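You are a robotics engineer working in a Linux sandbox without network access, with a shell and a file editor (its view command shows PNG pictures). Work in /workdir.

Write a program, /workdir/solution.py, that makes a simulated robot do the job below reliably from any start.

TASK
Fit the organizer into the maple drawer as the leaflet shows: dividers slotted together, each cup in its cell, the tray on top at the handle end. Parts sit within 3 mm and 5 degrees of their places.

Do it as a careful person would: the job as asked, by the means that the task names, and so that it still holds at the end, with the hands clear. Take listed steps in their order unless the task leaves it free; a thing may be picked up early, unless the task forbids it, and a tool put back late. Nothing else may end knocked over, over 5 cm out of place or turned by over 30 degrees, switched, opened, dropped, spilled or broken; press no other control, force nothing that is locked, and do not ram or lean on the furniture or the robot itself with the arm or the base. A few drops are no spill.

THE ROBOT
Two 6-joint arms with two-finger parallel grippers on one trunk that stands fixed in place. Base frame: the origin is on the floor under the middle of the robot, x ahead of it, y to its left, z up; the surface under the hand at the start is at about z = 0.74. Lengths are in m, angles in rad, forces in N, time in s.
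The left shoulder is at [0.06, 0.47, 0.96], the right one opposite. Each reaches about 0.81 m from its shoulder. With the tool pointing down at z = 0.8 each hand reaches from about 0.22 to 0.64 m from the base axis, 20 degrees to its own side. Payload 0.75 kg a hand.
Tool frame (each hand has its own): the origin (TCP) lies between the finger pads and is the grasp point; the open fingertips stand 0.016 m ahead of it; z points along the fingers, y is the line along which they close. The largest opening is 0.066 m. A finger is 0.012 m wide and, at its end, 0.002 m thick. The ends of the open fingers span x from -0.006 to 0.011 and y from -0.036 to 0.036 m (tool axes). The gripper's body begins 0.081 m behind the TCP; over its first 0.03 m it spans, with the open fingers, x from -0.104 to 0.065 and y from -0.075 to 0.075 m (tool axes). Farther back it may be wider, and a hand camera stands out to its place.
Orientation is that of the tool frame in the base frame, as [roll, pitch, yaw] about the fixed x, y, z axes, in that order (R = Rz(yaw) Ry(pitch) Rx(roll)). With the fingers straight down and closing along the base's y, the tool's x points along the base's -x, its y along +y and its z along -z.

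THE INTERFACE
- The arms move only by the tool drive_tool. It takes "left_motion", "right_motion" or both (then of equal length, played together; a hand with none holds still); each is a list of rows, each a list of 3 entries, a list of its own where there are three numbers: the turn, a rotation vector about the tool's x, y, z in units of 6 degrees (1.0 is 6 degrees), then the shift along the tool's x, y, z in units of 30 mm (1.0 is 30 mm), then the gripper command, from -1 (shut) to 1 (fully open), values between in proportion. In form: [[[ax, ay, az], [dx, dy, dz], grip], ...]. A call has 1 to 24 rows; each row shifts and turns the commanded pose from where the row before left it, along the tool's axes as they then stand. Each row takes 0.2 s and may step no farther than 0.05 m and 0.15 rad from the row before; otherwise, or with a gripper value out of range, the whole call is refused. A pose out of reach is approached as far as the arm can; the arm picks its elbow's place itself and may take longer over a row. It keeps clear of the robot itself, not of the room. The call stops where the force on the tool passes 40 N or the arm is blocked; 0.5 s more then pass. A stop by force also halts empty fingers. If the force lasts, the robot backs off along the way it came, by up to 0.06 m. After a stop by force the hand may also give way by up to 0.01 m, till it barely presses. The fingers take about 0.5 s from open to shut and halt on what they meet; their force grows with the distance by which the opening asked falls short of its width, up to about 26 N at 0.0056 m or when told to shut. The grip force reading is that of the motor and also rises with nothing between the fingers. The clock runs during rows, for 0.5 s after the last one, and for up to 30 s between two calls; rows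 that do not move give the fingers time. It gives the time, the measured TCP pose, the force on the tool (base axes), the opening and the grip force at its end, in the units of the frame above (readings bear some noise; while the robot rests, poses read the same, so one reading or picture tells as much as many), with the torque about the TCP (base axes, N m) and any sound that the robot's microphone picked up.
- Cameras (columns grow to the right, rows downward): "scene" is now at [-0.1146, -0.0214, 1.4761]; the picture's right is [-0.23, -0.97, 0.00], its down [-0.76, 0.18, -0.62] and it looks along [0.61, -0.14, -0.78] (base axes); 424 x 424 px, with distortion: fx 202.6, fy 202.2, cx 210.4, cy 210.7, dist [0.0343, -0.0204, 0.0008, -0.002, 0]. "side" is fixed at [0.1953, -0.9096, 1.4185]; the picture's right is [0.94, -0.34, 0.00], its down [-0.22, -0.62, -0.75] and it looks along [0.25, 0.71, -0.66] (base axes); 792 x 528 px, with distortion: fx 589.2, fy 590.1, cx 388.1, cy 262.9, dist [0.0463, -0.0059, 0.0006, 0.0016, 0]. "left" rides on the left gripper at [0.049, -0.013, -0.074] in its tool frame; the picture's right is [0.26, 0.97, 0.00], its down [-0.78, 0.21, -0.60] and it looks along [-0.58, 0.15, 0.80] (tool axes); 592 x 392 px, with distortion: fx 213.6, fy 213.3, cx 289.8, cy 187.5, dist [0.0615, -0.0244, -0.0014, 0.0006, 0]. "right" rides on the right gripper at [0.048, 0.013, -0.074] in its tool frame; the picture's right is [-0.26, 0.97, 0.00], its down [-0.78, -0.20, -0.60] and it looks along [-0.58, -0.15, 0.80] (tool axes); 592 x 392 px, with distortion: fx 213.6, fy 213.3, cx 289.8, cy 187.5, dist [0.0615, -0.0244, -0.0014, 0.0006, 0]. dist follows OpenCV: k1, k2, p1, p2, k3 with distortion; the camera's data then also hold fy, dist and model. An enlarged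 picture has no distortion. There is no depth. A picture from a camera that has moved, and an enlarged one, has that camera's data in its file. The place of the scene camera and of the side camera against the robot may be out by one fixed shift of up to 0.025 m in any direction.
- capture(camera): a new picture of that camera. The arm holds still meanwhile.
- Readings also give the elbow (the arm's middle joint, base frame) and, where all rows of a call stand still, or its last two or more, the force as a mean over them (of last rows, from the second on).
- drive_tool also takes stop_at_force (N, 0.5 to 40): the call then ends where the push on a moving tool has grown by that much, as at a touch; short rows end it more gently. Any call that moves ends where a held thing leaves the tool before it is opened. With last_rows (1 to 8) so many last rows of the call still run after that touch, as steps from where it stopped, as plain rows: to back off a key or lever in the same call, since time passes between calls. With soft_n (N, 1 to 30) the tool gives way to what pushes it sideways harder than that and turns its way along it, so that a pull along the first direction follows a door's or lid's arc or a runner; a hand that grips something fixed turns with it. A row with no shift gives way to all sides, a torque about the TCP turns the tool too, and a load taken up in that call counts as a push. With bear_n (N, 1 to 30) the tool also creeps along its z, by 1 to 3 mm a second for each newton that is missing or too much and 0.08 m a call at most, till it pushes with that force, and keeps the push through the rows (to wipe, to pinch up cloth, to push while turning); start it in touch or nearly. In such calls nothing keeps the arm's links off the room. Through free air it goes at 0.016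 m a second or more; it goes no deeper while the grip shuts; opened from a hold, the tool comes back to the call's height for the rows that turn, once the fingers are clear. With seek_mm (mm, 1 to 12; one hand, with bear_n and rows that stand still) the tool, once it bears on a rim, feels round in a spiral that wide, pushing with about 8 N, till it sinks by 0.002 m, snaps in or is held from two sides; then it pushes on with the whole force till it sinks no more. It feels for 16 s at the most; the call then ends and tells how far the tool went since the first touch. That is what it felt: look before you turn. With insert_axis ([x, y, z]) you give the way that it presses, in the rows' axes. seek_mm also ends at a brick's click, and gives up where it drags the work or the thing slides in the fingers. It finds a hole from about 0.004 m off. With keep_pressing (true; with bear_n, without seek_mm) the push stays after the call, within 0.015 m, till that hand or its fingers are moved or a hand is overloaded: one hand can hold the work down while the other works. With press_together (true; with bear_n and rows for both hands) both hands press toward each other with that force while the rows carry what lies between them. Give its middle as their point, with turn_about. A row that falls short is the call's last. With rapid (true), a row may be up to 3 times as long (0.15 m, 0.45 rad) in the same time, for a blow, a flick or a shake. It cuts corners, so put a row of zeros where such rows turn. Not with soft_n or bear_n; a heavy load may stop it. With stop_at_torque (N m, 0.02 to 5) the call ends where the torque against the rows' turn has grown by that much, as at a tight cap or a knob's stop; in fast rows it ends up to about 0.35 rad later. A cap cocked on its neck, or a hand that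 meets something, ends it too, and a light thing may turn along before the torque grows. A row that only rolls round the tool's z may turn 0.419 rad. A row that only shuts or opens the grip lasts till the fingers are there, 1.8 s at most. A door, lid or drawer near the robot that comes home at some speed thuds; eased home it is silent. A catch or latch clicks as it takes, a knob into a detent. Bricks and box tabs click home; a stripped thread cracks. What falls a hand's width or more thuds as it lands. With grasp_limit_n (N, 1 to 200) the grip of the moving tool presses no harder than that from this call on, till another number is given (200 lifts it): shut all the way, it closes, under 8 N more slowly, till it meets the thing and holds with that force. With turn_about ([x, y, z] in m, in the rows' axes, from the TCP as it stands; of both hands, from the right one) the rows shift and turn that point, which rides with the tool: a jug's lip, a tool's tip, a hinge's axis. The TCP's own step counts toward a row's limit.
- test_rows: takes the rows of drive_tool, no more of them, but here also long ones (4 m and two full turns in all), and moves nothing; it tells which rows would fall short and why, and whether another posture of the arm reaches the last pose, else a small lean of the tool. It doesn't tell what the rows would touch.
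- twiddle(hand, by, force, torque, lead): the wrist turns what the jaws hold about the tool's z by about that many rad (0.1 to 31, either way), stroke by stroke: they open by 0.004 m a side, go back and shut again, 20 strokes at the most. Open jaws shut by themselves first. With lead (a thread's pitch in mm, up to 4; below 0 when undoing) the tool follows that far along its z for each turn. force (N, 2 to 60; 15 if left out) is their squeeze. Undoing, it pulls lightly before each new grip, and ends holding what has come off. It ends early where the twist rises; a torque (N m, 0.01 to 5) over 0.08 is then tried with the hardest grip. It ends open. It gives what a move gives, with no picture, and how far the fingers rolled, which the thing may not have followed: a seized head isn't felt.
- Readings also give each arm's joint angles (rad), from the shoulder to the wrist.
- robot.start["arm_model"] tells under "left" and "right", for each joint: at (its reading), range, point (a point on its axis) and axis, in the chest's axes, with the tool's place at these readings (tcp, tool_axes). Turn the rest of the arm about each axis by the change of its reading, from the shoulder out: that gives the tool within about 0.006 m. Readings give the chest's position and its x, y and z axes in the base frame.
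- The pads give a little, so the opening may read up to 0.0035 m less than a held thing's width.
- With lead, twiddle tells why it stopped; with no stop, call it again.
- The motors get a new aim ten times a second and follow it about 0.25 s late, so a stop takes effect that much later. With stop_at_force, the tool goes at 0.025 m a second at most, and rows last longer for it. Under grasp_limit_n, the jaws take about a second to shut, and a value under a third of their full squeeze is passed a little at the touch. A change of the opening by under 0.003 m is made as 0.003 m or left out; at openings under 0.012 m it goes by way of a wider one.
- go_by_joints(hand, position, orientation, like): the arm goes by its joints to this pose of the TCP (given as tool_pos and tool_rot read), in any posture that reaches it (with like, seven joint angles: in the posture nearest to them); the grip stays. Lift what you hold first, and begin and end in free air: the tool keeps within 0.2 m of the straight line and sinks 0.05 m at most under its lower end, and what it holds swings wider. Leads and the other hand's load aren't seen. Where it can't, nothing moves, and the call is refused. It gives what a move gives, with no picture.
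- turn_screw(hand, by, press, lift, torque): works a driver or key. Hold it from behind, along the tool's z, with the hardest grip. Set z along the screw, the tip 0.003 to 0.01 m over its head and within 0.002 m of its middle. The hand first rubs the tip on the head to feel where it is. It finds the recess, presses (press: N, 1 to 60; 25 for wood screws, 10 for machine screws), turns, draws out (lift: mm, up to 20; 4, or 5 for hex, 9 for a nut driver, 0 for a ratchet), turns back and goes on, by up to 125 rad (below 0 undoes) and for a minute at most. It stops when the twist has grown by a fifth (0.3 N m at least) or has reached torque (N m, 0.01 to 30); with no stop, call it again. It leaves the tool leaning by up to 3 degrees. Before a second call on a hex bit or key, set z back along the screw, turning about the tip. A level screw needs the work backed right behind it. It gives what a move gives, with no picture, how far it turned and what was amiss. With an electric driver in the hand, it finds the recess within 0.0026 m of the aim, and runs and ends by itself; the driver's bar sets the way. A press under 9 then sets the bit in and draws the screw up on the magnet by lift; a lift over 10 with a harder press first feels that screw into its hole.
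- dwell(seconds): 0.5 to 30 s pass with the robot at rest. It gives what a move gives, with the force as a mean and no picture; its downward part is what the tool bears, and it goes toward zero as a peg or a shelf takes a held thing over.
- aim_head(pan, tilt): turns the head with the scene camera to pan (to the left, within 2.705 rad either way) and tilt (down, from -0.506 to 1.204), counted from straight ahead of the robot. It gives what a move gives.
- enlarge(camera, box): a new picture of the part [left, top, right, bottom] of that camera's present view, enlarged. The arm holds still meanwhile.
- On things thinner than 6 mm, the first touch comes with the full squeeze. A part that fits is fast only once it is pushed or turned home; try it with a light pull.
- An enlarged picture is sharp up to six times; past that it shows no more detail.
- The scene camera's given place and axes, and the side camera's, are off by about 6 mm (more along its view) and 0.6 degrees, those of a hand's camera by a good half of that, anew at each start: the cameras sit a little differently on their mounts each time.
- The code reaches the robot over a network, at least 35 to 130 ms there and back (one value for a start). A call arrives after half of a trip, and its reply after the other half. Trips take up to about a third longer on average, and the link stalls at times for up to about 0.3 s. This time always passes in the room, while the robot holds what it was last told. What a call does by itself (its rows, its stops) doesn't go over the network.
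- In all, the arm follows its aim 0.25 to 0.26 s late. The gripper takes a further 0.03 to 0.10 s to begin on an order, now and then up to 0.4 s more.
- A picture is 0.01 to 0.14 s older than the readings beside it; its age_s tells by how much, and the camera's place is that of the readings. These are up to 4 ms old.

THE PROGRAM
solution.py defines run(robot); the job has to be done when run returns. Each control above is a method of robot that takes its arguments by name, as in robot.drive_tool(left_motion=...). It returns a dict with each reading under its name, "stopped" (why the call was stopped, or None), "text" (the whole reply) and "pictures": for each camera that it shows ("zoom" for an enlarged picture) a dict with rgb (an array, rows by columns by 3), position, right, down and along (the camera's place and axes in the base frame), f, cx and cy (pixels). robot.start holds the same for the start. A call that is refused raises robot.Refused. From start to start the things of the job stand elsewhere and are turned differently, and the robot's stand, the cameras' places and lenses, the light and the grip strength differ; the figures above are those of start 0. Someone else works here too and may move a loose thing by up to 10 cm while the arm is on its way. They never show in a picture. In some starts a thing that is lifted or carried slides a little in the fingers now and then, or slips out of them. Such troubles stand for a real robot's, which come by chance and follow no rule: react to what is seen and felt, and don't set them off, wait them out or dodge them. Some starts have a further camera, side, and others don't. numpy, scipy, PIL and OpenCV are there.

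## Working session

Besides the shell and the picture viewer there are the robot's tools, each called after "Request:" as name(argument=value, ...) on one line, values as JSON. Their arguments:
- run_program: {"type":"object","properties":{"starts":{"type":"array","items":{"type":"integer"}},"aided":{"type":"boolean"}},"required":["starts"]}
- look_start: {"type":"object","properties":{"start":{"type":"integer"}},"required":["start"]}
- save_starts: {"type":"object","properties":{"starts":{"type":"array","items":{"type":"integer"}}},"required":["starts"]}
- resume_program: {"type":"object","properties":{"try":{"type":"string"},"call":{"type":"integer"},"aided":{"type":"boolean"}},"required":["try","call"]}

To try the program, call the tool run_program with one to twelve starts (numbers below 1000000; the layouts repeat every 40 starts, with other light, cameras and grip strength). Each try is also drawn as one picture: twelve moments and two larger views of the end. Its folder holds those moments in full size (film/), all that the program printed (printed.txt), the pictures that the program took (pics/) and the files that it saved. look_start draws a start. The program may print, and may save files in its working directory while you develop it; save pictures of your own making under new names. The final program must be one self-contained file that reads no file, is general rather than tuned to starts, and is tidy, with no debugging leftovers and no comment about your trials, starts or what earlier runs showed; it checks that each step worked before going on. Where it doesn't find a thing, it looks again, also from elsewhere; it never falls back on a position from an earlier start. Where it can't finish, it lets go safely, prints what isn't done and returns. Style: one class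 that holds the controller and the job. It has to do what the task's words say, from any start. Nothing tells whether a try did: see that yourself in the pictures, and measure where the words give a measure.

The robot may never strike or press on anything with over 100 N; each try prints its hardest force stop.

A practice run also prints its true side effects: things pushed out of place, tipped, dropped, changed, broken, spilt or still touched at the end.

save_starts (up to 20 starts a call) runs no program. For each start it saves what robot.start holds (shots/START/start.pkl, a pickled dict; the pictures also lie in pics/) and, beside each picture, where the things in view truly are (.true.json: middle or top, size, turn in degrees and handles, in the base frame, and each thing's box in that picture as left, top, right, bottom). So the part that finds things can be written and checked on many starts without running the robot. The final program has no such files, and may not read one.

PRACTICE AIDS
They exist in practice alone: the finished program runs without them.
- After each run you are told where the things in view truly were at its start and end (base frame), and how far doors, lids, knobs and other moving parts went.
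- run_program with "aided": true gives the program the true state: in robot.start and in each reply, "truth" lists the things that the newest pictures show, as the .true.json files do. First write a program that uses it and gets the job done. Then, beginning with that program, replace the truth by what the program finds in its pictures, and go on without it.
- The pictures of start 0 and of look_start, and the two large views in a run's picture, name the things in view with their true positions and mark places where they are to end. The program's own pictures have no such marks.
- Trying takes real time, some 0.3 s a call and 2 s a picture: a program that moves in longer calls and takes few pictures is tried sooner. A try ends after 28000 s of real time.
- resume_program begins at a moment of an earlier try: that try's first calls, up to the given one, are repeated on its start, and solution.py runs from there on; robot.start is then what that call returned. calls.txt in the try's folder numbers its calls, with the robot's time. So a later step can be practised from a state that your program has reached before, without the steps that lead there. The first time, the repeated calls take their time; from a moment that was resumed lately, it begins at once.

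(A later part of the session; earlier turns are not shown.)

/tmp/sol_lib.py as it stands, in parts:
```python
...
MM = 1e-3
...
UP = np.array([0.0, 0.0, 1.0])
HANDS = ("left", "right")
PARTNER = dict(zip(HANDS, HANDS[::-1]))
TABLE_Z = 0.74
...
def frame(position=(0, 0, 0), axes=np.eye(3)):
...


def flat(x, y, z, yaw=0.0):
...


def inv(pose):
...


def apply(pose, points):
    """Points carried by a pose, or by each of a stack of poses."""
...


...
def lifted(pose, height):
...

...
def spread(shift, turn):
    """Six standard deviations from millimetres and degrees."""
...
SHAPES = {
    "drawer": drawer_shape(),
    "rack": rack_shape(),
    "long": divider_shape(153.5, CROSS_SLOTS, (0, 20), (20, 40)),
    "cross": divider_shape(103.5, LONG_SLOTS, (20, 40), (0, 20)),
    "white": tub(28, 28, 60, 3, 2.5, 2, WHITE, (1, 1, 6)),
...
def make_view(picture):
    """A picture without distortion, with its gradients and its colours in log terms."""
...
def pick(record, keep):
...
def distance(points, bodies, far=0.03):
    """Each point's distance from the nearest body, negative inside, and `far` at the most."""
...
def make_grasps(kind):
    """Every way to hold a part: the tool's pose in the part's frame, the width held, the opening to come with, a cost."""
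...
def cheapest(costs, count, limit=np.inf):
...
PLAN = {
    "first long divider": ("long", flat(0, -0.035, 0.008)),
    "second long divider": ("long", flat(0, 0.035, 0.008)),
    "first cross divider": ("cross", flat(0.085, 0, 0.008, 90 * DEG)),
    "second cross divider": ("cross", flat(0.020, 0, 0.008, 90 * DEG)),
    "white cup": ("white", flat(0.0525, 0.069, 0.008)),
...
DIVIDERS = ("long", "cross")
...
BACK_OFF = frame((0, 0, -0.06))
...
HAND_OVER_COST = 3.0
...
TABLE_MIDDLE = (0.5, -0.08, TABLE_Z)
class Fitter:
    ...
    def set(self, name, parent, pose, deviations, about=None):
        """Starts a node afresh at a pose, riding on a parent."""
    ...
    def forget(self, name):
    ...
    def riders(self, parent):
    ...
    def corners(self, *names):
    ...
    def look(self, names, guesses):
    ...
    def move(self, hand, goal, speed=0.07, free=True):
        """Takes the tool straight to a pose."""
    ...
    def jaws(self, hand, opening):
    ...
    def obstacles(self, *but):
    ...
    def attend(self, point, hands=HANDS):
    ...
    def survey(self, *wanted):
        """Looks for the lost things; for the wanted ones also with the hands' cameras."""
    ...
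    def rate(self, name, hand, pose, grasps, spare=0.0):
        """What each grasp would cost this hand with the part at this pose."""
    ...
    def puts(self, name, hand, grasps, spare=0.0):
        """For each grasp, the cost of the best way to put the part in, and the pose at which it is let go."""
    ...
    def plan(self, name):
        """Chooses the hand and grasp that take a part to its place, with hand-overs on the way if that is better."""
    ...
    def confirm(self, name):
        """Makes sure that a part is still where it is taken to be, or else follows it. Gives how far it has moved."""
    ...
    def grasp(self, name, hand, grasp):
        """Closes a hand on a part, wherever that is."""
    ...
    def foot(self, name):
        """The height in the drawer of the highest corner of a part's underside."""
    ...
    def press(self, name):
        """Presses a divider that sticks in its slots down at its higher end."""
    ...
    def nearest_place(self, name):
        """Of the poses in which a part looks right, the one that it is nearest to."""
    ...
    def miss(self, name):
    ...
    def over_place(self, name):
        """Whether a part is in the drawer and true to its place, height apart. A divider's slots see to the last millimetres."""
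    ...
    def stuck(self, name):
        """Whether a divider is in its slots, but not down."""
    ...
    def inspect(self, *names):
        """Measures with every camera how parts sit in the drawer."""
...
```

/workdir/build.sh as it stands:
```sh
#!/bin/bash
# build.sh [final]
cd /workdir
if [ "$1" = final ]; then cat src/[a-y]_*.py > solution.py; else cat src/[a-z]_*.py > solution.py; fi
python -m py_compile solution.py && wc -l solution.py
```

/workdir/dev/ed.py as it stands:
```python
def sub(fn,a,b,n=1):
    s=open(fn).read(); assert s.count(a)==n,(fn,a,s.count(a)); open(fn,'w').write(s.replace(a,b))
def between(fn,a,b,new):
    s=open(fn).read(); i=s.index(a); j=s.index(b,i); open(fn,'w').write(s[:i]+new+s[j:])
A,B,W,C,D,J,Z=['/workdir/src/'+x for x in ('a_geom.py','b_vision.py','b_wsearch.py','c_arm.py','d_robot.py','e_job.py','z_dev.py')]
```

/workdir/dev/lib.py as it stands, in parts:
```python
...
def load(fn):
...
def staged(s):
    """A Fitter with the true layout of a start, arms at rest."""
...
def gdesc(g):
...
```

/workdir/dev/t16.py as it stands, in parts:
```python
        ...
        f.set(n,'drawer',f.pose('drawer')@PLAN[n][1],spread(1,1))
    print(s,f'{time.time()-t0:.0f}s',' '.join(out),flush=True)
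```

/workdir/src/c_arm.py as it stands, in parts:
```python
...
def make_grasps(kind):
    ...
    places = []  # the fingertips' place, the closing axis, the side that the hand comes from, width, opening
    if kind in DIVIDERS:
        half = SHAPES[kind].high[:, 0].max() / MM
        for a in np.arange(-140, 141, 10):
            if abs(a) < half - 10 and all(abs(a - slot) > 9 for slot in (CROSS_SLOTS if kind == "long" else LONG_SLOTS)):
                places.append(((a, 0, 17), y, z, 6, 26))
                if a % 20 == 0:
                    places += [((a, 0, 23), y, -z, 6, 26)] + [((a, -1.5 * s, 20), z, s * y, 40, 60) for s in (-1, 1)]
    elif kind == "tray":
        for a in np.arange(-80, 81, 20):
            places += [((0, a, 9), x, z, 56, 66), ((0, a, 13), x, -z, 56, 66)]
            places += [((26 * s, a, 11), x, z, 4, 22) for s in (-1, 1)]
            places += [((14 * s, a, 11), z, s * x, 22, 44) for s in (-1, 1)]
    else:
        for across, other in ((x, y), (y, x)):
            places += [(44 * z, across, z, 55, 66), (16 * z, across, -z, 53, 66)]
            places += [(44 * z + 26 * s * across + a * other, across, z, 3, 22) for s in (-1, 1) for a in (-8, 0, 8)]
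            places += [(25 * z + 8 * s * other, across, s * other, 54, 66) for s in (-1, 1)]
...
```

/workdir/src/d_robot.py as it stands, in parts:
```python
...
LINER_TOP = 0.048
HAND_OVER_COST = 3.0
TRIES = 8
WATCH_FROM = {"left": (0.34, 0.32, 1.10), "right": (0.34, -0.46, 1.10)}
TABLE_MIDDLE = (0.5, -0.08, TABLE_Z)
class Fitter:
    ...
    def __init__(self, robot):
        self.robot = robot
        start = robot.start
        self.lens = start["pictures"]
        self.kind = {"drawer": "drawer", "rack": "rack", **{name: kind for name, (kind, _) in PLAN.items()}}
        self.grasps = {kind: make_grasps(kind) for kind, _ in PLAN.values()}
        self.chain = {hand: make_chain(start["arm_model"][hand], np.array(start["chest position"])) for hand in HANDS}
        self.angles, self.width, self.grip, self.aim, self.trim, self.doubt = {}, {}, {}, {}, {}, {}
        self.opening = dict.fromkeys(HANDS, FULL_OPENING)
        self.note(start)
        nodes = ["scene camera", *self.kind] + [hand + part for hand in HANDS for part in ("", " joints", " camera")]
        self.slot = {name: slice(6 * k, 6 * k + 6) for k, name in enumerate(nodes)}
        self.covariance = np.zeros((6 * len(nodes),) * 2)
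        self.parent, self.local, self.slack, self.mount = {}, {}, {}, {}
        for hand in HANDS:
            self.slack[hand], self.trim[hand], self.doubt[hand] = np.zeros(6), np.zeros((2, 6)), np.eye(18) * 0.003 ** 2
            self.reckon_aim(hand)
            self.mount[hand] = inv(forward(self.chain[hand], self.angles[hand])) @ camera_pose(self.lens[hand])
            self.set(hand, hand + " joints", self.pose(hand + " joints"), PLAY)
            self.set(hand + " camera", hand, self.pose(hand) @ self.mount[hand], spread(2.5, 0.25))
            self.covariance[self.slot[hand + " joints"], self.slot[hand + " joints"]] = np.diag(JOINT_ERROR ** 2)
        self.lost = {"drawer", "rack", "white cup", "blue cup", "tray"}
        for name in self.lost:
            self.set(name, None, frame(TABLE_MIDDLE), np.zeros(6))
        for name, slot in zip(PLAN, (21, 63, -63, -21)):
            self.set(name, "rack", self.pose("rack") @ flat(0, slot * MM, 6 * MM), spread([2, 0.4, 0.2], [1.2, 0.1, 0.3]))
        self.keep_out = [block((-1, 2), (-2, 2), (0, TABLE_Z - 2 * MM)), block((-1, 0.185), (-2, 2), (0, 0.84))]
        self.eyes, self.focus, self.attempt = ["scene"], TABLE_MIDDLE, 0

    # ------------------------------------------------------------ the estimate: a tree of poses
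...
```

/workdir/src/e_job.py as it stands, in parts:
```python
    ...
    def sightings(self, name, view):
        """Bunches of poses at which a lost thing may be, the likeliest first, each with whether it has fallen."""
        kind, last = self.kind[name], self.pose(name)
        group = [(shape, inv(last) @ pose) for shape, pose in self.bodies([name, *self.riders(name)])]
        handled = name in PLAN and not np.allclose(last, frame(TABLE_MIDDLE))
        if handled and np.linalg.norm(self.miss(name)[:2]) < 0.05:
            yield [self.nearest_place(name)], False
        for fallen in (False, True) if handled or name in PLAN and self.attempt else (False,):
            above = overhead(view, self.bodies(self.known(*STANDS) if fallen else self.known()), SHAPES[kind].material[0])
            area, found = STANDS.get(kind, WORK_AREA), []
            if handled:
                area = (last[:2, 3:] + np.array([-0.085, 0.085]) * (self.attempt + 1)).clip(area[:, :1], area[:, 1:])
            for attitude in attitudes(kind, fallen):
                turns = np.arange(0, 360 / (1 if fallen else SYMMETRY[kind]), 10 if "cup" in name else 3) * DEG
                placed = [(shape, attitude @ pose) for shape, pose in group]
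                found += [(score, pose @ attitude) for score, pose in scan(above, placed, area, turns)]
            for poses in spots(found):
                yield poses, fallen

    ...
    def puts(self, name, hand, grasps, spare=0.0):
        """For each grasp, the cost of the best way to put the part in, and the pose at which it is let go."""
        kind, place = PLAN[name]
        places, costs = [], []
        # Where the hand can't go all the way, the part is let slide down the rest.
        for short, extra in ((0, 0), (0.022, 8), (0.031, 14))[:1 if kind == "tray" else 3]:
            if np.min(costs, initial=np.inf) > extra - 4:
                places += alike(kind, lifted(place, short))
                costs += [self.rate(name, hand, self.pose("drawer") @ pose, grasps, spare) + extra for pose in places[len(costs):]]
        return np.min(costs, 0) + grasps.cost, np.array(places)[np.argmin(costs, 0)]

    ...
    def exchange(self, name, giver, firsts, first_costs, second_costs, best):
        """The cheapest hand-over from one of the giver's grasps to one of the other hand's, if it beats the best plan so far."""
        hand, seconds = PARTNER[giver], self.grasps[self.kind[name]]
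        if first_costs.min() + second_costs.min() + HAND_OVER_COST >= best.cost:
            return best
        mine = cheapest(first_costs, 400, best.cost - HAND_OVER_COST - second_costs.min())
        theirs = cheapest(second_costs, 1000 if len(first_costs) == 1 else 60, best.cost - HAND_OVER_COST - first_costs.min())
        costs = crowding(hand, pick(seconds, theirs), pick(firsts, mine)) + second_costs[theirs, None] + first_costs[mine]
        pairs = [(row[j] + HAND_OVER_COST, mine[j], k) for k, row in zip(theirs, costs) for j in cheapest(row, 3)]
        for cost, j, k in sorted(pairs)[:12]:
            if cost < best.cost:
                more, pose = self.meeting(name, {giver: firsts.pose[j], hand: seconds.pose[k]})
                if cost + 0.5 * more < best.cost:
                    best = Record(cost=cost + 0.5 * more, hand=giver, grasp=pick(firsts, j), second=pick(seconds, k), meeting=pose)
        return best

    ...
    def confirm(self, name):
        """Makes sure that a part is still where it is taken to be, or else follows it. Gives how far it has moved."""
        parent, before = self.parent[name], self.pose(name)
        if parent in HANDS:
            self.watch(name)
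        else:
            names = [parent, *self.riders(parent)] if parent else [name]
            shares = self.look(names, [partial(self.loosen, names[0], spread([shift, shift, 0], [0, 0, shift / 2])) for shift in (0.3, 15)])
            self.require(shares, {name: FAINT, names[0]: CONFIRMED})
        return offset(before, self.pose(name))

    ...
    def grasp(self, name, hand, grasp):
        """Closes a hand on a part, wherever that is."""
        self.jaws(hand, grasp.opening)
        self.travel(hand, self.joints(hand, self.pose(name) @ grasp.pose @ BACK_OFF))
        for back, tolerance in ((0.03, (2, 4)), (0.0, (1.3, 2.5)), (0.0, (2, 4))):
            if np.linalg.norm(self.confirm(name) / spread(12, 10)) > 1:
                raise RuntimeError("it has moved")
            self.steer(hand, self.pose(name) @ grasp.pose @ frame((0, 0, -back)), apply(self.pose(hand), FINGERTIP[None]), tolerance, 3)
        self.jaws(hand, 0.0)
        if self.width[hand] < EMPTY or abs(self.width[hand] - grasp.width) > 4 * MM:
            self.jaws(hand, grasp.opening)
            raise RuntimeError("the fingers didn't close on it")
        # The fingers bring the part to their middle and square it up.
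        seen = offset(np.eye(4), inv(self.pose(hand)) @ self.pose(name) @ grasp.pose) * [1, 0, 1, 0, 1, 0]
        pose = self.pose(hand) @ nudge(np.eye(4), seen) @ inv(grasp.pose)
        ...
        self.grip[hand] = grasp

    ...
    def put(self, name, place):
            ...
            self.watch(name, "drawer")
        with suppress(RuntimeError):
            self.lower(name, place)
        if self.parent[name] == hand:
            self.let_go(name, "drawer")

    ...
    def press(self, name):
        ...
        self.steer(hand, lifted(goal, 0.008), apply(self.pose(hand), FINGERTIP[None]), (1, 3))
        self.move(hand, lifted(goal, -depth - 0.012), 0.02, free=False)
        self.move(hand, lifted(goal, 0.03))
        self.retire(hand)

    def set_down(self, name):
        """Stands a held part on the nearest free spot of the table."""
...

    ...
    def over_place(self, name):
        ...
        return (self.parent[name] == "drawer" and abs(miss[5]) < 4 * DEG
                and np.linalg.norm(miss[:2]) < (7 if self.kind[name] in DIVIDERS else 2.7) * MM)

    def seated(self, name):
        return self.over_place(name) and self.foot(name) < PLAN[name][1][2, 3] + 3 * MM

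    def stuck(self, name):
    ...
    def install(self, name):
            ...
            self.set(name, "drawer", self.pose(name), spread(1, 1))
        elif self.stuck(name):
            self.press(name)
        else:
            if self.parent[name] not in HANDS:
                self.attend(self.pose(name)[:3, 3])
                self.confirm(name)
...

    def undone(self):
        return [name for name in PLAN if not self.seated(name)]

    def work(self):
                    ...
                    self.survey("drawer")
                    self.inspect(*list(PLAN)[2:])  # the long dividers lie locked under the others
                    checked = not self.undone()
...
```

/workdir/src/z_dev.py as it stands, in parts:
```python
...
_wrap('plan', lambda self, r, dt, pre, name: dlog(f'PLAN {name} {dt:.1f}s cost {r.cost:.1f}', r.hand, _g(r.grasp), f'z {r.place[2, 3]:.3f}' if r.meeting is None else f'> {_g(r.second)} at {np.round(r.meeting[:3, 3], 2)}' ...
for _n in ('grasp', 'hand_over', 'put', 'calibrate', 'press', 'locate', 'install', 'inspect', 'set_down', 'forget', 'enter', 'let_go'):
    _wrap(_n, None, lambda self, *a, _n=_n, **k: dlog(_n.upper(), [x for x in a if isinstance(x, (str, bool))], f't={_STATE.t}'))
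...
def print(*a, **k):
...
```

```bash
cd /workdir && cp -r src src_old6 && cat > /tmp/e1.py <<'EOF'
import sys; sys.path.insert(0,'/workdir/dev')
from ed import *
# grasps of the drawer's walls
sub(C,'''    elif kind == "tray":
        for a in np.arange(-80, 81, 20):''','''    elif kind == "drawer":
        places += [((a, 108 * s, 56), y, z, 8, 30) for a in np.arange(-120, 61, 20) for s in (-1, 1)]
        places += [((158, a, 56), x, z, 8, 30) for a in (-60, 0, 60)] + [((-171, a, 86), x, z, 18, 40) for a in (-60, 0, 60)]
    elif kind == "tray":
        for a in np.arange(-80, 81, 20):''')
sub(D,'''{kind: make_grasps(kind) for kind, _ in PLAN.values()}''','''{kind: make_grasps(kind) for kind in SHAPES if kind != "rack"}''')
sub(D,'''        self.eyes, self.focus, self.attempt = ["scene"], TABLE_MIDDLE, 0
''','''        self.eyes, self.focus, self.attempt, self.dragged = ["scene"], TABLE_MIDDLE, 0, False
''')
sub(D,'''HAND_OVER_COST = 3.0
''','''HAND_OVER_COST = 3.0
DRAG = frame((-0.033, 0, 0))
''')
sub(J,'''        theirs = cheapest(second_costs, 1000 if len(first_costs) == 1 else 60, best.cost - HAND_OVER_COST - first_costs.min())
''','''        theirs = cheapest(second_costs, 30000 // len(mine), best.cost - HAND_OVER_COST - first_costs.min())
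''')
sub(J,'''        for short, extra in ((0, 0), (0.022, 8), (0.031, 14))[:1 if kind == "tray" else 3]:''','''        for short, extra in ((0, 0), (0.022, 8))[:1 if kind == "tray" else 2]:''')
sub(J,'''        if handled and np.linalg.norm(self.miss(name)[:2]) < 0.05:
            yield [self.nearest_place(name)], False
''','''        if handled:
            below = flat(*last[:2, 3], TABLE_Z + 3 * MM, np.arctan2(last[1, 0], last[0, 0]))
            yield [self.nearest_place(name) if np.linalg.norm(self.miss(name)[:2]) < 0.05 else below], False
''')
sub(J,'''            shares = self.look(names, [partial(self.loosen, names[0], spread([shift, shift, 0], [0, 0, shift / 2])) for shift in (0.3, 15)])
''','''            moves = spread([15, 15, 4], [3, 3, 7]) if names[0] in PLAN else spread([15, 15, 0], [0, 0, 7])
            axes = frame(self.pose(names[0])[:3, 3])
            shares = self.look(names, [partial(self.loosen, names[0], share * moves, axes) for share in (0.02, 1)])
''')
sub(J,'''            self.jaws(hand, grasp.opening)
            raise RuntimeError("the fingers didn't close on it")
''','''            self.jaws(hand, grasp.opening)
            if self.parent[name] is None:
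                self.forget(name)
            raise RuntimeError("the fingers didn't close on it")
''')
sub(J,'''        self.move(hand, lifted(goal, -depth - 0.012), 0.02, free=False)
''','''        with suppress(RuntimeError):
            self.move(hand, lifted(goal, -depth - 0.012), 0.02, free=False)
''')
sub(J,'''    def set_down(self, name):''','''    def drag(self):
        """Draws the drawer a little nearer by the wall that faces the robot, if there is room for that."""
        self.attend(self.pose("drawer")[:3, 3])
        self.confirm("drawer")
        pose, grasps = self.pose("drawer"), self.grasps["drawer"]
        inside = "drawer", *self.riders("drawer")
        room = distance(apply(DRAG @ pose, SHAPES["drawer"].points[::8]) + 0.004 * UP, self.obstacles(*inside)).min()
        x, y, _ = ((pose @ grasps.pose)[:, :3, 3] - self.corners("drawer").mean(0)).T
        costs = {hand: self.rate("drawer", hand, pose, grasps) + (y / 0.03) ** 2 + 20 * x + grasps.cost for hand in HANDS}
        hand = min(HANDS, key=lambda hand: costs[hand].min())
        if room > 5 * MM and np.isfinite(costs[hand].min()):
            self.grasp("drawer", hand, pick(grasps, costs[hand].argmin()))
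            with suppress(RuntimeError):
                self.move(hand, DRAG @ self.pose(hand), 0.03, free=False)
            self.dragged = True
            self.forget("drawer")
            self.jaws(hand, self.grip[hand].opening)
            self.move(hand, self.pose(hand) @ BACK_OFF)
            self.survey("drawer")

    def set_down(self, name):''')
sub(J,'''                and np.linalg.norm(miss[:2]) < (7 if self.kind[name] in DIVIDERS else 2.7) * MM)

    def seated(self, name):
        return self.over_place(name) and self.foot(name) < PLAN[name][1][2, 3] + 3 * MM
''','''                and np.linalg.norm(miss[:2]) < (7 if self.kind[name] in DIVIDERS else 2.4) * MM)

    def seated(self, name):
        return self.over_place(name) and self.miss(name)[2] < 2 * MM and self.foot(name) < PLAN[name][1][2, 3] + 5 * MM
''')
sub(J,'''        elif self.stuck(name):
            self.press(name)
        else:
            if self.parent[name] not in HANDS:
''','''        elif self.stuck(name) and self.attempt % 3:
            self.press(name)
        else:
            if self.parent[name] not in HANDS:
                grasps = self.grasps[self.kind[name]]
                if not self.dragged and all(self.puts(name, hand, grasps)[0].min() > 4 for hand in HANDS):
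                    self.drag()
''')
sub(J,'''        return [name for name in PLAN if not self.seated(name)]
''','''        return [name for name in self.unlocked() if not self.seated(name)]
''')
sub(J,'''    def undone(self):''','''    def unlocked(self):
        """The parts that can still move; a cross divider that is down locks the long ones under it."""
        return [name for name in PLAN if self.kind[name] != "long" or not self.seated("first cross divider")]

    def undone(self):''')
sub(J,'''self.inspect(*list(PLAN)[2:])  # the long dividers lie locked under the others''','''self.inspect(*self.unlocked())''')
sub(Z,"'enter', 'let_go'","'enter', 'let_go', 'drag'")
EOF
python /tmp/e1.py && cat > dev/t34.py <<'EOF'
from lib import *
for s in map(int,sys.argv[1:]):
    f=staged(s); t0=time.time(); out=[]
    def g(name,hand,grasp): out.append(f'DRAG {hand[0]}{gdesc(grasp)}'); f.grip[hand]=grasp; f.set('drawer',None,DRAG@f.pose('drawer'),spread(1,1))
    f.attend=f.confirm=f.move=f.jaws=f.survey=lambda *a,**k: None; f.grasp=g
    for n in PLAN:
        o=''
        if not f.dragged and all(f.puts(n, hand, f.grasps[f.kind[n]])[0].min() > 4 for hand in HANDS):
            f.drag(); f.lost=set()
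            if not f.dragged: out.append('NODRAG')
        try:
            p=f.plan(n); o=f'{p.cost:.0f}'+p.hand[0]; k=0
            while p.meeting is not None and k<4:
                k+=1; h=PARTNER[p.hand]; f.set(n,h,f.pose(h)@inv(p.second.pose),spread(1,1)); f.grip[h]=p.second; o+='>'
                f.set_down=lambda n: None
                p=f.plan(n)
            o+='LOOP' if p.meeting is not None else '^' if p.place[2,3]>PLAN[n][1][2,3]+.01 else ''
        except RuntimeError: o+='NONE'
        out.append(o); f.lost=set()
        f.set(n,'drawer',f.pose('drawer')@PLAN[n][1],spread(1,1))
    print(s,f'{time.time()-t0:.0f}s',' '.join(out),flush=True)
EOF
cd dev && (OMP_NUM_THREADS=1 timeout 560 python t34.py $(seq 0 2 39) > /tmp/pa.txt 2>&1 & OMP_NUM_THREADS=1 timeout 560 python t34.py $(seq 1 2 39) > /tmp/pb.txt 2>&1; wait); cat /tmp/pa.txt /tmp/pb.txt | sort -n
```

```text
0 48s 5l> 2l 4l> 4l> 1r 2r 0r
1 74s 5l> 5l> 4l> 4l> 1r 3r 0r
2 43s 5l> 6l> 4l> 4l> 3r 3r 5r>
3 55s 5l> 5l> 4l> 4l> 2r 1r 1r
4 37s 0l 1l 4l> 2l 1r 1r 1r
5 29s 1l 0l 0l 0l 3r 9r> 0r
6 49s 2l 5l> 4l> 4l> 2r 1r 1r
7 38s 16l>> 6l> 1l 4l> 2r DRAG r(0,108 l0 w8) 4r 0r
8 41s 1l 4l 4l> 4l> 2r 1r 1r
9 64s 5l> 5l> 4l> 4l> 1r 1r 0r
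10 42s 0l 3l 4l> 4l> 2r 1r 1r
11 34s 5l> 6l> 4l> 4l> 3r 2r 2r
12 43s 2l 5l> 4l> 4l> 2r 1r 1r
13 48s 5l> 5l> 4l> 4l> 2r 1r 1r
14 31s 2l 0l DRAG l(-171,0 l0 w18) 10l^ 1l NONE 3r 1r
15 31s 8l> 6l> 2l 4l> 2r DRAG r(-20,108 l5 w8) 4r 0r
16 61s 5l> 5l> 4l> 4l> 1r 18r>> 1r
17 41s 5l> 5l> 4l> 4l> 3r 3r 2r
18 31s 5l> 0l 0l 1l 2r 4r 0r
19 49s 5l> 5l> 4l> 4l> 2r 1r 1r
20 49s 5l> 5l> 4l> 4l> 2r 1r 1r
21 39s 5l> 6l> 4l> 4l> 3r 18r>> 3r
22 43s 5l> 5l> 4l> 4l> 3r 1r 1r
```

```bash
cd /workdir/dev && (OMP_NUM_THREADS=1 timeout 570 python t34.py $(seq 23 39) > /tmp/pa.txt 2>&1 &) ; cat > t37.py <<'EOF'
from lib import *
f=staged(14); print({n:(np.round(f.pose(n)[:3,3],3),round(np.degrees(np.arctan2(f.pose(n)[1,0],f.pose(n)[0,0])))) for n in f.kind})
for drag in (0,1):
  f=staged(14)
  if drag: f.set('drawer',None,DRAG@f.pose('drawer'),spread(1,1))
  for n in PLAN:
    g=f.grasps[f.kind[n]]
    for h in HANDS:
        pc=f.rate(n,h,f.pose(n),g); c,pl=f.puts(n,h,g)
        print(drag,n,h,'pick',np.isfinite(pc).sum(),round(pc.min(),1),'put',np.isfinite(c).sum(),round(c.min(),1),gdesc(pick(g,c.argmin())),pl[c.argmin()][2,3],'both',round((pc+c).min(),1))
    f.set(n,'drawer',f.pose('drawer')@PLAN[n][1],spread(1,1))
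EOF
OMP_NUM_THREADS=1 python t37.py
```

```text
{'drawer': (array([0.521, 0.039, 0.74 ]), 1), 'rack': (array([0.485, 0.304, 0.74 ]), -2), 'first long divider': (array([0.486, 0.325, 0.746]), -2), 'second long divider': (array([0.487, 0.367, 0.746]), -2), 'first cross divider': (array([0.483, 0.241, 0.746]), -2), 'second cross divider': (array([0.484, 0.283, 0.746]), -2), 'white cup': (array([ 0.415, -0.286,  0.746]), 116), 'blue cup': (array([ 0.533, -0.263,  0.746]), 95), 'tray': (array([ 0.499, -0.422,  0.746]), -107)}
0 first long divider left pick 536 0.0 put 36 1.1 (-10,0 l35 w6) 0.008 both 1.8
0 first long divider right pick 0 inf put 32 1.2 (-20,0 l35 w6) 0.008 both inf
0 second long divider left pick 422 0.0 put 203 0.2 (-10,0 l15 w6) 0.008 both 0.3
0 second long divider right pick 0 inf put 0 inf (-140,0 l-40 w6) 0.008 both inf
0 first cross divider left pick 320 0.0 put 0 inf (-90,0 l-40 w6) 0.008 both inf
0 first cross divider right pick 0 inf put 0 inf (-90,0 l-40 w6) 0.008 both inf
0 second cross divider left pick 346 0.0 put 18 1.0 (50,0 l-20 w6) 0.008 both 1.1
0 second cross divider right pick 0 inf put 8 10.7 (-60,0 l35 w6) 0.03 both inf
0 white cup left pick 0 inf put 76 2.5 (-8,-26 l15 w3) 0.008 both inf
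0 white cup right pick 281 0.0 put 0 inf (0,0 l50 w55) 0.008 both inf
0 blue cup left pick 0 inf put 0 inf (0,0 l50 w55) 0.008 both inf
0 blue cup right pick 328 0.0 put 12 10.1 (-26,8 l40 w3) 0.03 both 10.3
0 tray left pick 0 inf put 558 0.1 (0,-20 l0 w56) 0.048 both inf
0 tray right pick 776 0.0 put 326 1.1 (26,-20 l20 w4) 0.048 both 1.1
1 first long divider left pick 536 0.0 put 96 0.7 (-20,0 l25 w6) 0.008 both 0.8
1 first long divider right pick 0 inf put 76 0.8 (-10,0 l30 w6) 0.008 both inf
1 second long divider left pick 422 0.0 put 290 0.1 (0,0 l10 w6) 0.008 both 0.1
1 second long divider right pick 0 inf put 0 inf (-140,0 l-40 w6) 0.008 both inf
1 first cross divider left pick 334 0.0 put 48 9.4 (-50,0 l30 w6) 0.03 both 9.8
1 first cross divider right pick 0 inf put 0 inf (-90,0 l-40 w6) 0.008 both inf
1 second cross divider left pick 346 0.0 put 74 0.7 (-10,0 l-25 w6) 0.008 both 0.7
1 second cross divider right pick 0 inf put 2 2.1 (-50,0 l25 w6) 0.008 both inf
1 white cup left pick 0 inf put 184 1.8 (-8,-26 l5 w3) 0.008 both inf
1 white cup right pick 281 0.0 put 0 inf (0,0 l50 w55) 0.008 both inf
1 blue cup left pick 0 inf put 16 10.2 (-26,-8 l-40 w3) 0.03 both inf
1 blue cup right pick 328 0.0 put 28 3.3 (26,0 l-25 w3) 0.008 both 3.4
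1 tray left pick 0 inf put 582 0.1 (0,0 l0 w56) 0.048 both inf
1 tray right pick 776 0.0 put 424 0.6 (0,-40 l0 w56) 0.048 both 0.6
```

```bash
cd /workdir && ls shots/14/pics; python mos.py 2 1 shots/14/pics/000_scene.png shots/14/pics/000_side.png 2>&1 | tail -1
```

```text
000_left.json
000_left.png
000_left.true.json
000_right.json
000_right.png
000_right.true.json
000_scene.json
000_scene.png
000_scene.true.json
000_side.json
000_side.png
000_side.true.json
```

View /workdir/v/m.png

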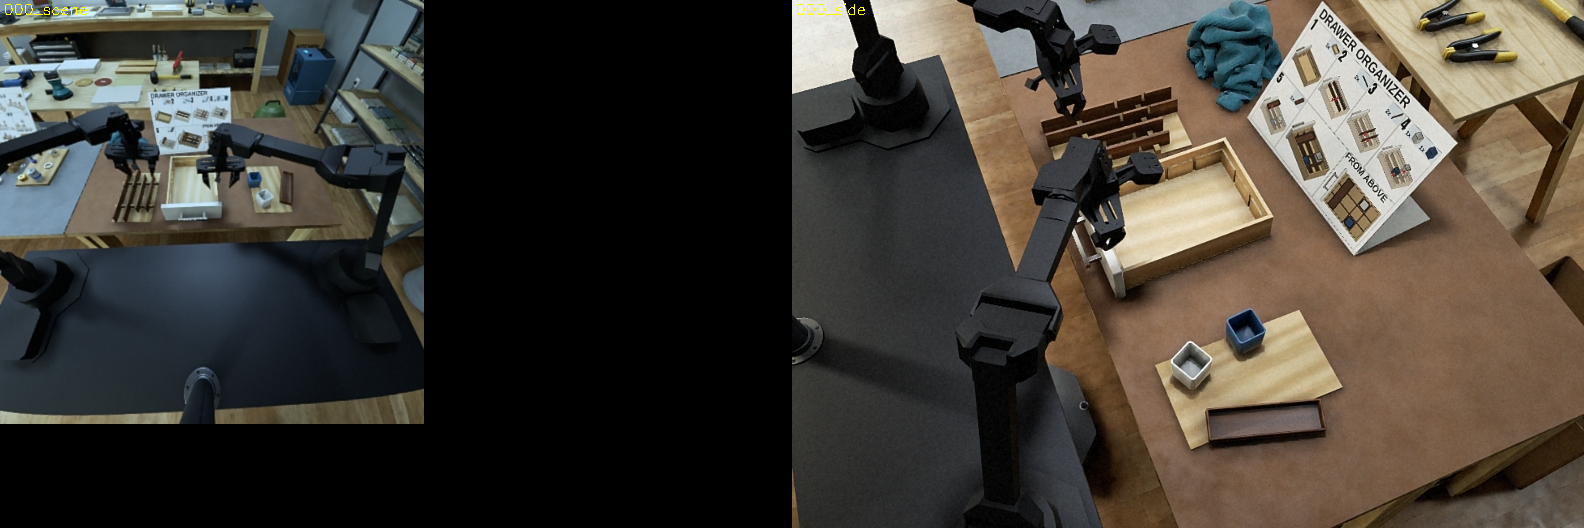

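```bash
cd /workdir/dev && python - <<'EOF'
from ed import *
sub(J,'''cheapest(second_costs, 30000 // len(mine), best''','''cheapest(second_costs, 60 if len(mine) > 1 and "cup" not in name else 400, best''')
EOF
OMP_NUM_THREADS=1 python t34.py 14 5 16; python - <<'EOF'
from lib import *
p=load('/workdir/shots/14/pics/000_scene.png'); v=make_view(p)
for u in ((190,233),(100,236),(320,228)):
    r=np.r_[(np.array(u)-v.centre)/v.f,1]@v.pose[:3,:3].T; print(v.pose[:3,3]+r*(0.74-v.pose[2,3])/r[2])
EOF
sleep 200; cat /tmp/pa.txt
```

```text
14 31s 2l 0l DRAG l(-171,0 l0 w18) 10l^ 1l 10r> 3r 1r
5 29s 1l 0l 0l 0l 3r 9r> 0r
16 56s 5l> 5l> 4l> 4l> 1r 18r>> 1r
[0.25  0.069 0.74 ]
[0.252 0.452 0.74 ]
[ 0.252 -0.499  0.74 ]
23 41s 0l 3l 4l> 4l> 2r 1r 2r
24 27s 0l 1l 4l> 2l 3r 1r 3r
25 75s 5l> 5l> 4l> 4l> 1r 1r 0r
26 56s 5l> 5l> 4l> 4l> 1r 1r 1r
27 55s 5l> 5l> 4l> 4l> 2r 1r 1r
28 69s 5l> 5l> 4l> 4l> 1r 1r 0r
```

```bash
cd /workdir && sleep 100; cat /tmp/pa.txt | tail -n +7; ./build.sh
```

```text
29 64s 5l> 5l> 4l> 4l> 1r 1r 0r
30 52s 2l 5l> 4l> 4l> 1r 1r 1r
31 23s 0l 3l 0l 1l 1r 2r 1r
1675 solution.py
```

Request:
run_program(starts=[47,54,73,56], aided=true)

```text
start 47: the program ran to its end; ended at 787 s after 428 calls; force stops 1, the hardest at 41 N; side effects: dr cross1 is still touched; picture: runs/017_start47/film.png
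truly, at the start (base frame, m): maple drawer case middle [0.525, -0.065, 0.79], turned 107.0 degrees; long divider middle [0.557, 0.348, 0.766], turned -9.0 degrees; cross divider middle [0.545, 0.264, 0.766], turned -9.0 degrees; long divider middle [0.551, 0.306, 0.766], turned -9.0 degrees; cross divider middle [0.538, 0.223, 0.766], turned -9.0 degrees; blue organizer cup middle [0.64, -0.362, 0.776], turned 169.0 degrees; white organizer cup middle [0.461, -0.34, 0.776], turned 64.0 degrees; sliding top tray middle [0.493, -0.487, 0.756], turned -99.0 degrees; divider board middle [0.548, 0.285, 0.75], turned -99.0 degrees
truly, at the end (base frame, m): maple drawer case middle [0.519, -0.058, 0.79], turned 108.0 degrees; long divider middle [0.476, -0.042, 0.768], turned 108.0 degrees; cross divider middle [0.545, 0.265, 0.766], turned -9.0 degrees; long divider middle [0.543, -0.021, 0.768], turned 108.0 degrees; cross divider middle [0.47, 0.042, 0.889], turned 21.0 degrees; blue organizer cup middle [0.64, -0.362, 0.776], turned 169.0 degrees; white organizer cup middle [0.461, -0.34, 0.776], turned 64.0 degrees; sliding top tray middle [0.493, -0.487, 0.756], turned -99.0 degrees; divider board middle [0.548, 0.285, 0.75], turned -99.0 degrees; cup board middle [0.592, -0.415, 0.743], turned -101.0 degrees
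second long divider: stopped in row 4 (right hand): the force on the tool passed its limit at 41 N (the readings are from after the stop); the commanded pose is now the measured one
second long divider: it isn't seen in the hand
first cross divider: it isn't seen in the hand
first cross divider: it isn't seen in the hand
first cross divider: it isn't seen in the hand
first cross divider: it isn't seen in the hand
first cross divider: it isn't seen in the hand
^^^^^
  File "solution.py", line 1347, in watch
    raise RuntimeError("it isn't seen in the hand")
RuntimeError: it isn't seen in the hand

During handling of the above exception, another exception occurred:

Traceback (most recent call last):
  File "solution.py", line 1670, in run
    try: f.work()
         ~~~~~~^^
  File "solution.py", line 1549, in work
    print(f"{name}: {trouble}")
    ~~~~~^^^^^^^^^^^^^^^^^^^^^^
  File "solution.py", line 1665, in print
    if _STATE.n == _LIMIT: raise KeyError('dev abort')
                           ^^^^^^^^^^^^^^^^^^^^^^^^^^^
KeyError: 'dev abort'

real 1475 cpu 342 calls 428 sim 786.7

start 54: the program crashed; ended at 1064 s after 704 calls; force stops 0; side effects: none; picture: runs/017_start54/film.png
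truly, at the start (base frame, m): maple drawer case middle [0.494, 0.039, 0.79], turned 1.0 degrees; long divider middle [0.487, 0.367, 0.766], turned -2.0 degrees; cross divider middle [0.484, 0.283, 0.766], turned -2.0 degrees; long divider middle [0.486, 0.325, 0.766], turned -2.0 degrees; cross divider middle [0.482, 0.241, 0.766], turned -2.0 degrees; blue organizer cup middle [0.533, -0.263, 0.776], turned 95.0 degrees; white organizer cup middle [0.415, -0.286, 0.776], turned 116.0 degrees; sliding top tray middle [0.498, -0.422, 0.757], turned -107.0 degrees; divider board middle [0.485, 0.304, 0.75], turned -92.0 degrees; cup board middle [0.509, -0.332, 0.743], turned -90.0 degrees
truly, at the end (base frame, m): maple drawer case middle [0.466, 0.044, 0.79], turned 1.0 degrees; long divider middle [0.493, 0.08, 0.768], turned 1.0 degrees; cross divider middle [0.513, 0.045, 0.768], turned -89.0 degrees; long divider middle [0.495, 0.01, 0.768], turned 1.0 degrees; cross divider middle [0.579, 0.047, 0.768], turned -89.0 degrees; blue organizer cup middle [0.548, -0.02, 0.778], turned 91.0 degrees; white organizer cup middle [0.545, 0.117, 0.778], turned 91.0 degrees; sliding top tray middle [0.499, -0.422, 0.757], turned -107.0 degrees; divider board middle [0.485, 0.305, 0.75], turned -93.0 degrees; cup board middle [0.509, -0.332, 0.743], turned -90.0 degrees
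blue cup: it has moved
first cross divider: no way to press it down
first cross divider: no way to press it down
first cross divider: no way to carry it
first cross divider: no way to press it down
Not done: first cross divider, blue cup, tray
real 1710 cpu 275 calls 704 sim 1064.3
Traceback (most recent call last):
  File "solution.py", line 1674, in run
    print('real', round(time.time() - t0), 'cpu', round(time.process_time() - c0), 'calls', _STATE.calls, 'sim', _STATE.t)
    ~~~~~^^^^^^^^^^^^^^^^^^^^^^^^^^^^^^^^^^^^^^^^^^^^^^^^^^^^^^^^^^^^^^^^^^^^^^^^^^^^^^^^^^^^^^^^^^^^^^^^^^^^^^^^^^^^^^^^^
  File "solution.py", line 1665, in print
    if _STATE.n == _LIMIT: raise KeyError('dev abort')
                           ^^^^^^^^^^^^^^^^^^^^^^^^^^^
KeyError: 'dev abort'

start 73: the program ran to its end; ended at 1073 s after 703 calls; force stops 0; side effects: none; picture: runs/017_start73/film.png
truly, at the start (base frame, m): maple drawer case middle [0.577, -0.061, 0.79], turned -82.0 degrees; long divider middle [0.564, 0.346, 0.766], turned 9.0 degrees; cross divider middle [0.578, 0.263, 0.766], turned 9.0 degrees; long divider middle [0.571, 0.305, 0.766], turned 9.0 degrees; cross divider middle [0.584, 0.222, 0.766], turned 9.0 degrees; blue organizer cup middle [0.69, -0.407, 0.776], turned -99.0 degrees; white organizer cup middle [0.531, -0.363, 0.776], turned 100.0 degrees; sliding top tray middle [0.522, -0.48, 0.757], turned -105.0 degrees; divider board middle [0.574, 0.284, 0.75], turned -81.0 degrees
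truly, at the end (base frame, m): maple drawer case middle [0.553, -0.068, 0.79], turned -83.0 degrees; long divider middle [0.592, -0.09, 0.768], turned -83.0 degrees; cross divider middle [0.56, -0.114, 0.768], turned -173.0 degrees; long divider middle [0.523, -0.099, 0.768], turned -83.0 degrees; cross divider middle [0.569, -0.179, 0.768], turned -173.0 degrees; blue organizer cup middle [0.494, -0.154, 0.778], turned -83.0 degrees; white organizer cup middle [0.631, -0.14, 0.778], turned 7.0 degrees; sliding top tray middle [0.543, 0.004, 0.799], turned -82.0 degrees; cup board middle [0.534, -0.435, 0.743], turned -105.0 degrees; divider board middle [0.575, 0.282, 0.75], turned -81.0 degrees
white cup: the fingers didn't close on it
Every part is in its place.
real 1785 cpu 276 calls 703 sim 1072.7

start 56: the program ran to its end; ended at 836 s after 528 calls; force stops 0; side effects: none; picture: runs/017_start56/film.png
truly, at the start (base frame, m): maple drawer case middle [0.489, -0.113, 0.79], turned -91.0 degrees; long divider middle [0.532, 0.272, 0.766], turned 2.0 degrees; cross divider middle [0.535, 0.188, 0.766], turned 2.0 degrees; long divider middle [0.534, 0.23, 0.766], turned 2.0 degrees; cross divider middle [0.537, 0.146, 0.766], turned 2.0 degrees; blue organizer cup middle [0.644, -0.362, 0.776], turned 103.0 degrees; white organizer cup middle [0.427, -0.403, 0.775], turned 120.0 degrees; sliding top tray middle [0.547, -0.533, 0.757], turned -99.0 degrees; divider board middle [0.535, 0.209, 0.75], turned -88.0 degrees; cup board middle [0.594, -0.451, 0.743], turned -82.0 degrees
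truly, at the end (base frame, m): maple drawer case middle [0.489, -0.113, 0.79], turned -91.0 degrees; long divider middle [0.524, -0.141, 0.768], turned -91.0 degrees; cross divider middle [0.488, -0.161, 0.768], turned 179.0 degrees; long divider middle [0.454, -0.14, 0.768], turned -91.0 degrees; cross divider middle [0.488, -0.225, 0.768], turned -1.0 degrees; blue organizer cup middle [0.644, -0.362, 0.776], turned 103.0 degrees; white organizer cup middle [0.557, -0.195, 0.778], turned 0.0 degrees; sliding top tray middle [0.547, -0.533, 0.757], turned -100.0 degrees; divider board middle [0.535, 0.21, 0.75], turned -88.0 degrees; cup board middle [0.594, -0.451, 0.743], turned -82.0 degrees
blue cup: no way to carry it
blue cup: no way to carry it
blue cup: no way to carry it
blue cup: no way to carry it
blue cup: no way to carry it
blue cup: no way to carry it
blue cup: no way to carry it
= old(self, *a, **k)
  File "solution.py", line 1267, in plan
    raise RuntimeError("no way to carry it")
RuntimeError: no way to carry it

During handling of the above exception, another exception occurred:

Traceback (most recent call last):
  File "solution.py", line 1670, in run
    try: f.work()
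         ~~~~~~^^
  File "solution.py", line 1549, in work
    print(f"{name}: {trouble}")
    ~~~~~^^^^^^^^^^^^^^^^^^^^^^
  File "solution.py", line 1665, in print
    if _STATE.n == _LIMIT: raise KeyError('dev abort')
                           ^^^^^^^^^^^^^^^^^^^^^^^^^^^
KeyError: 'dev abort'

real 1507 cpu 308 calls 528 sim 789.8
```

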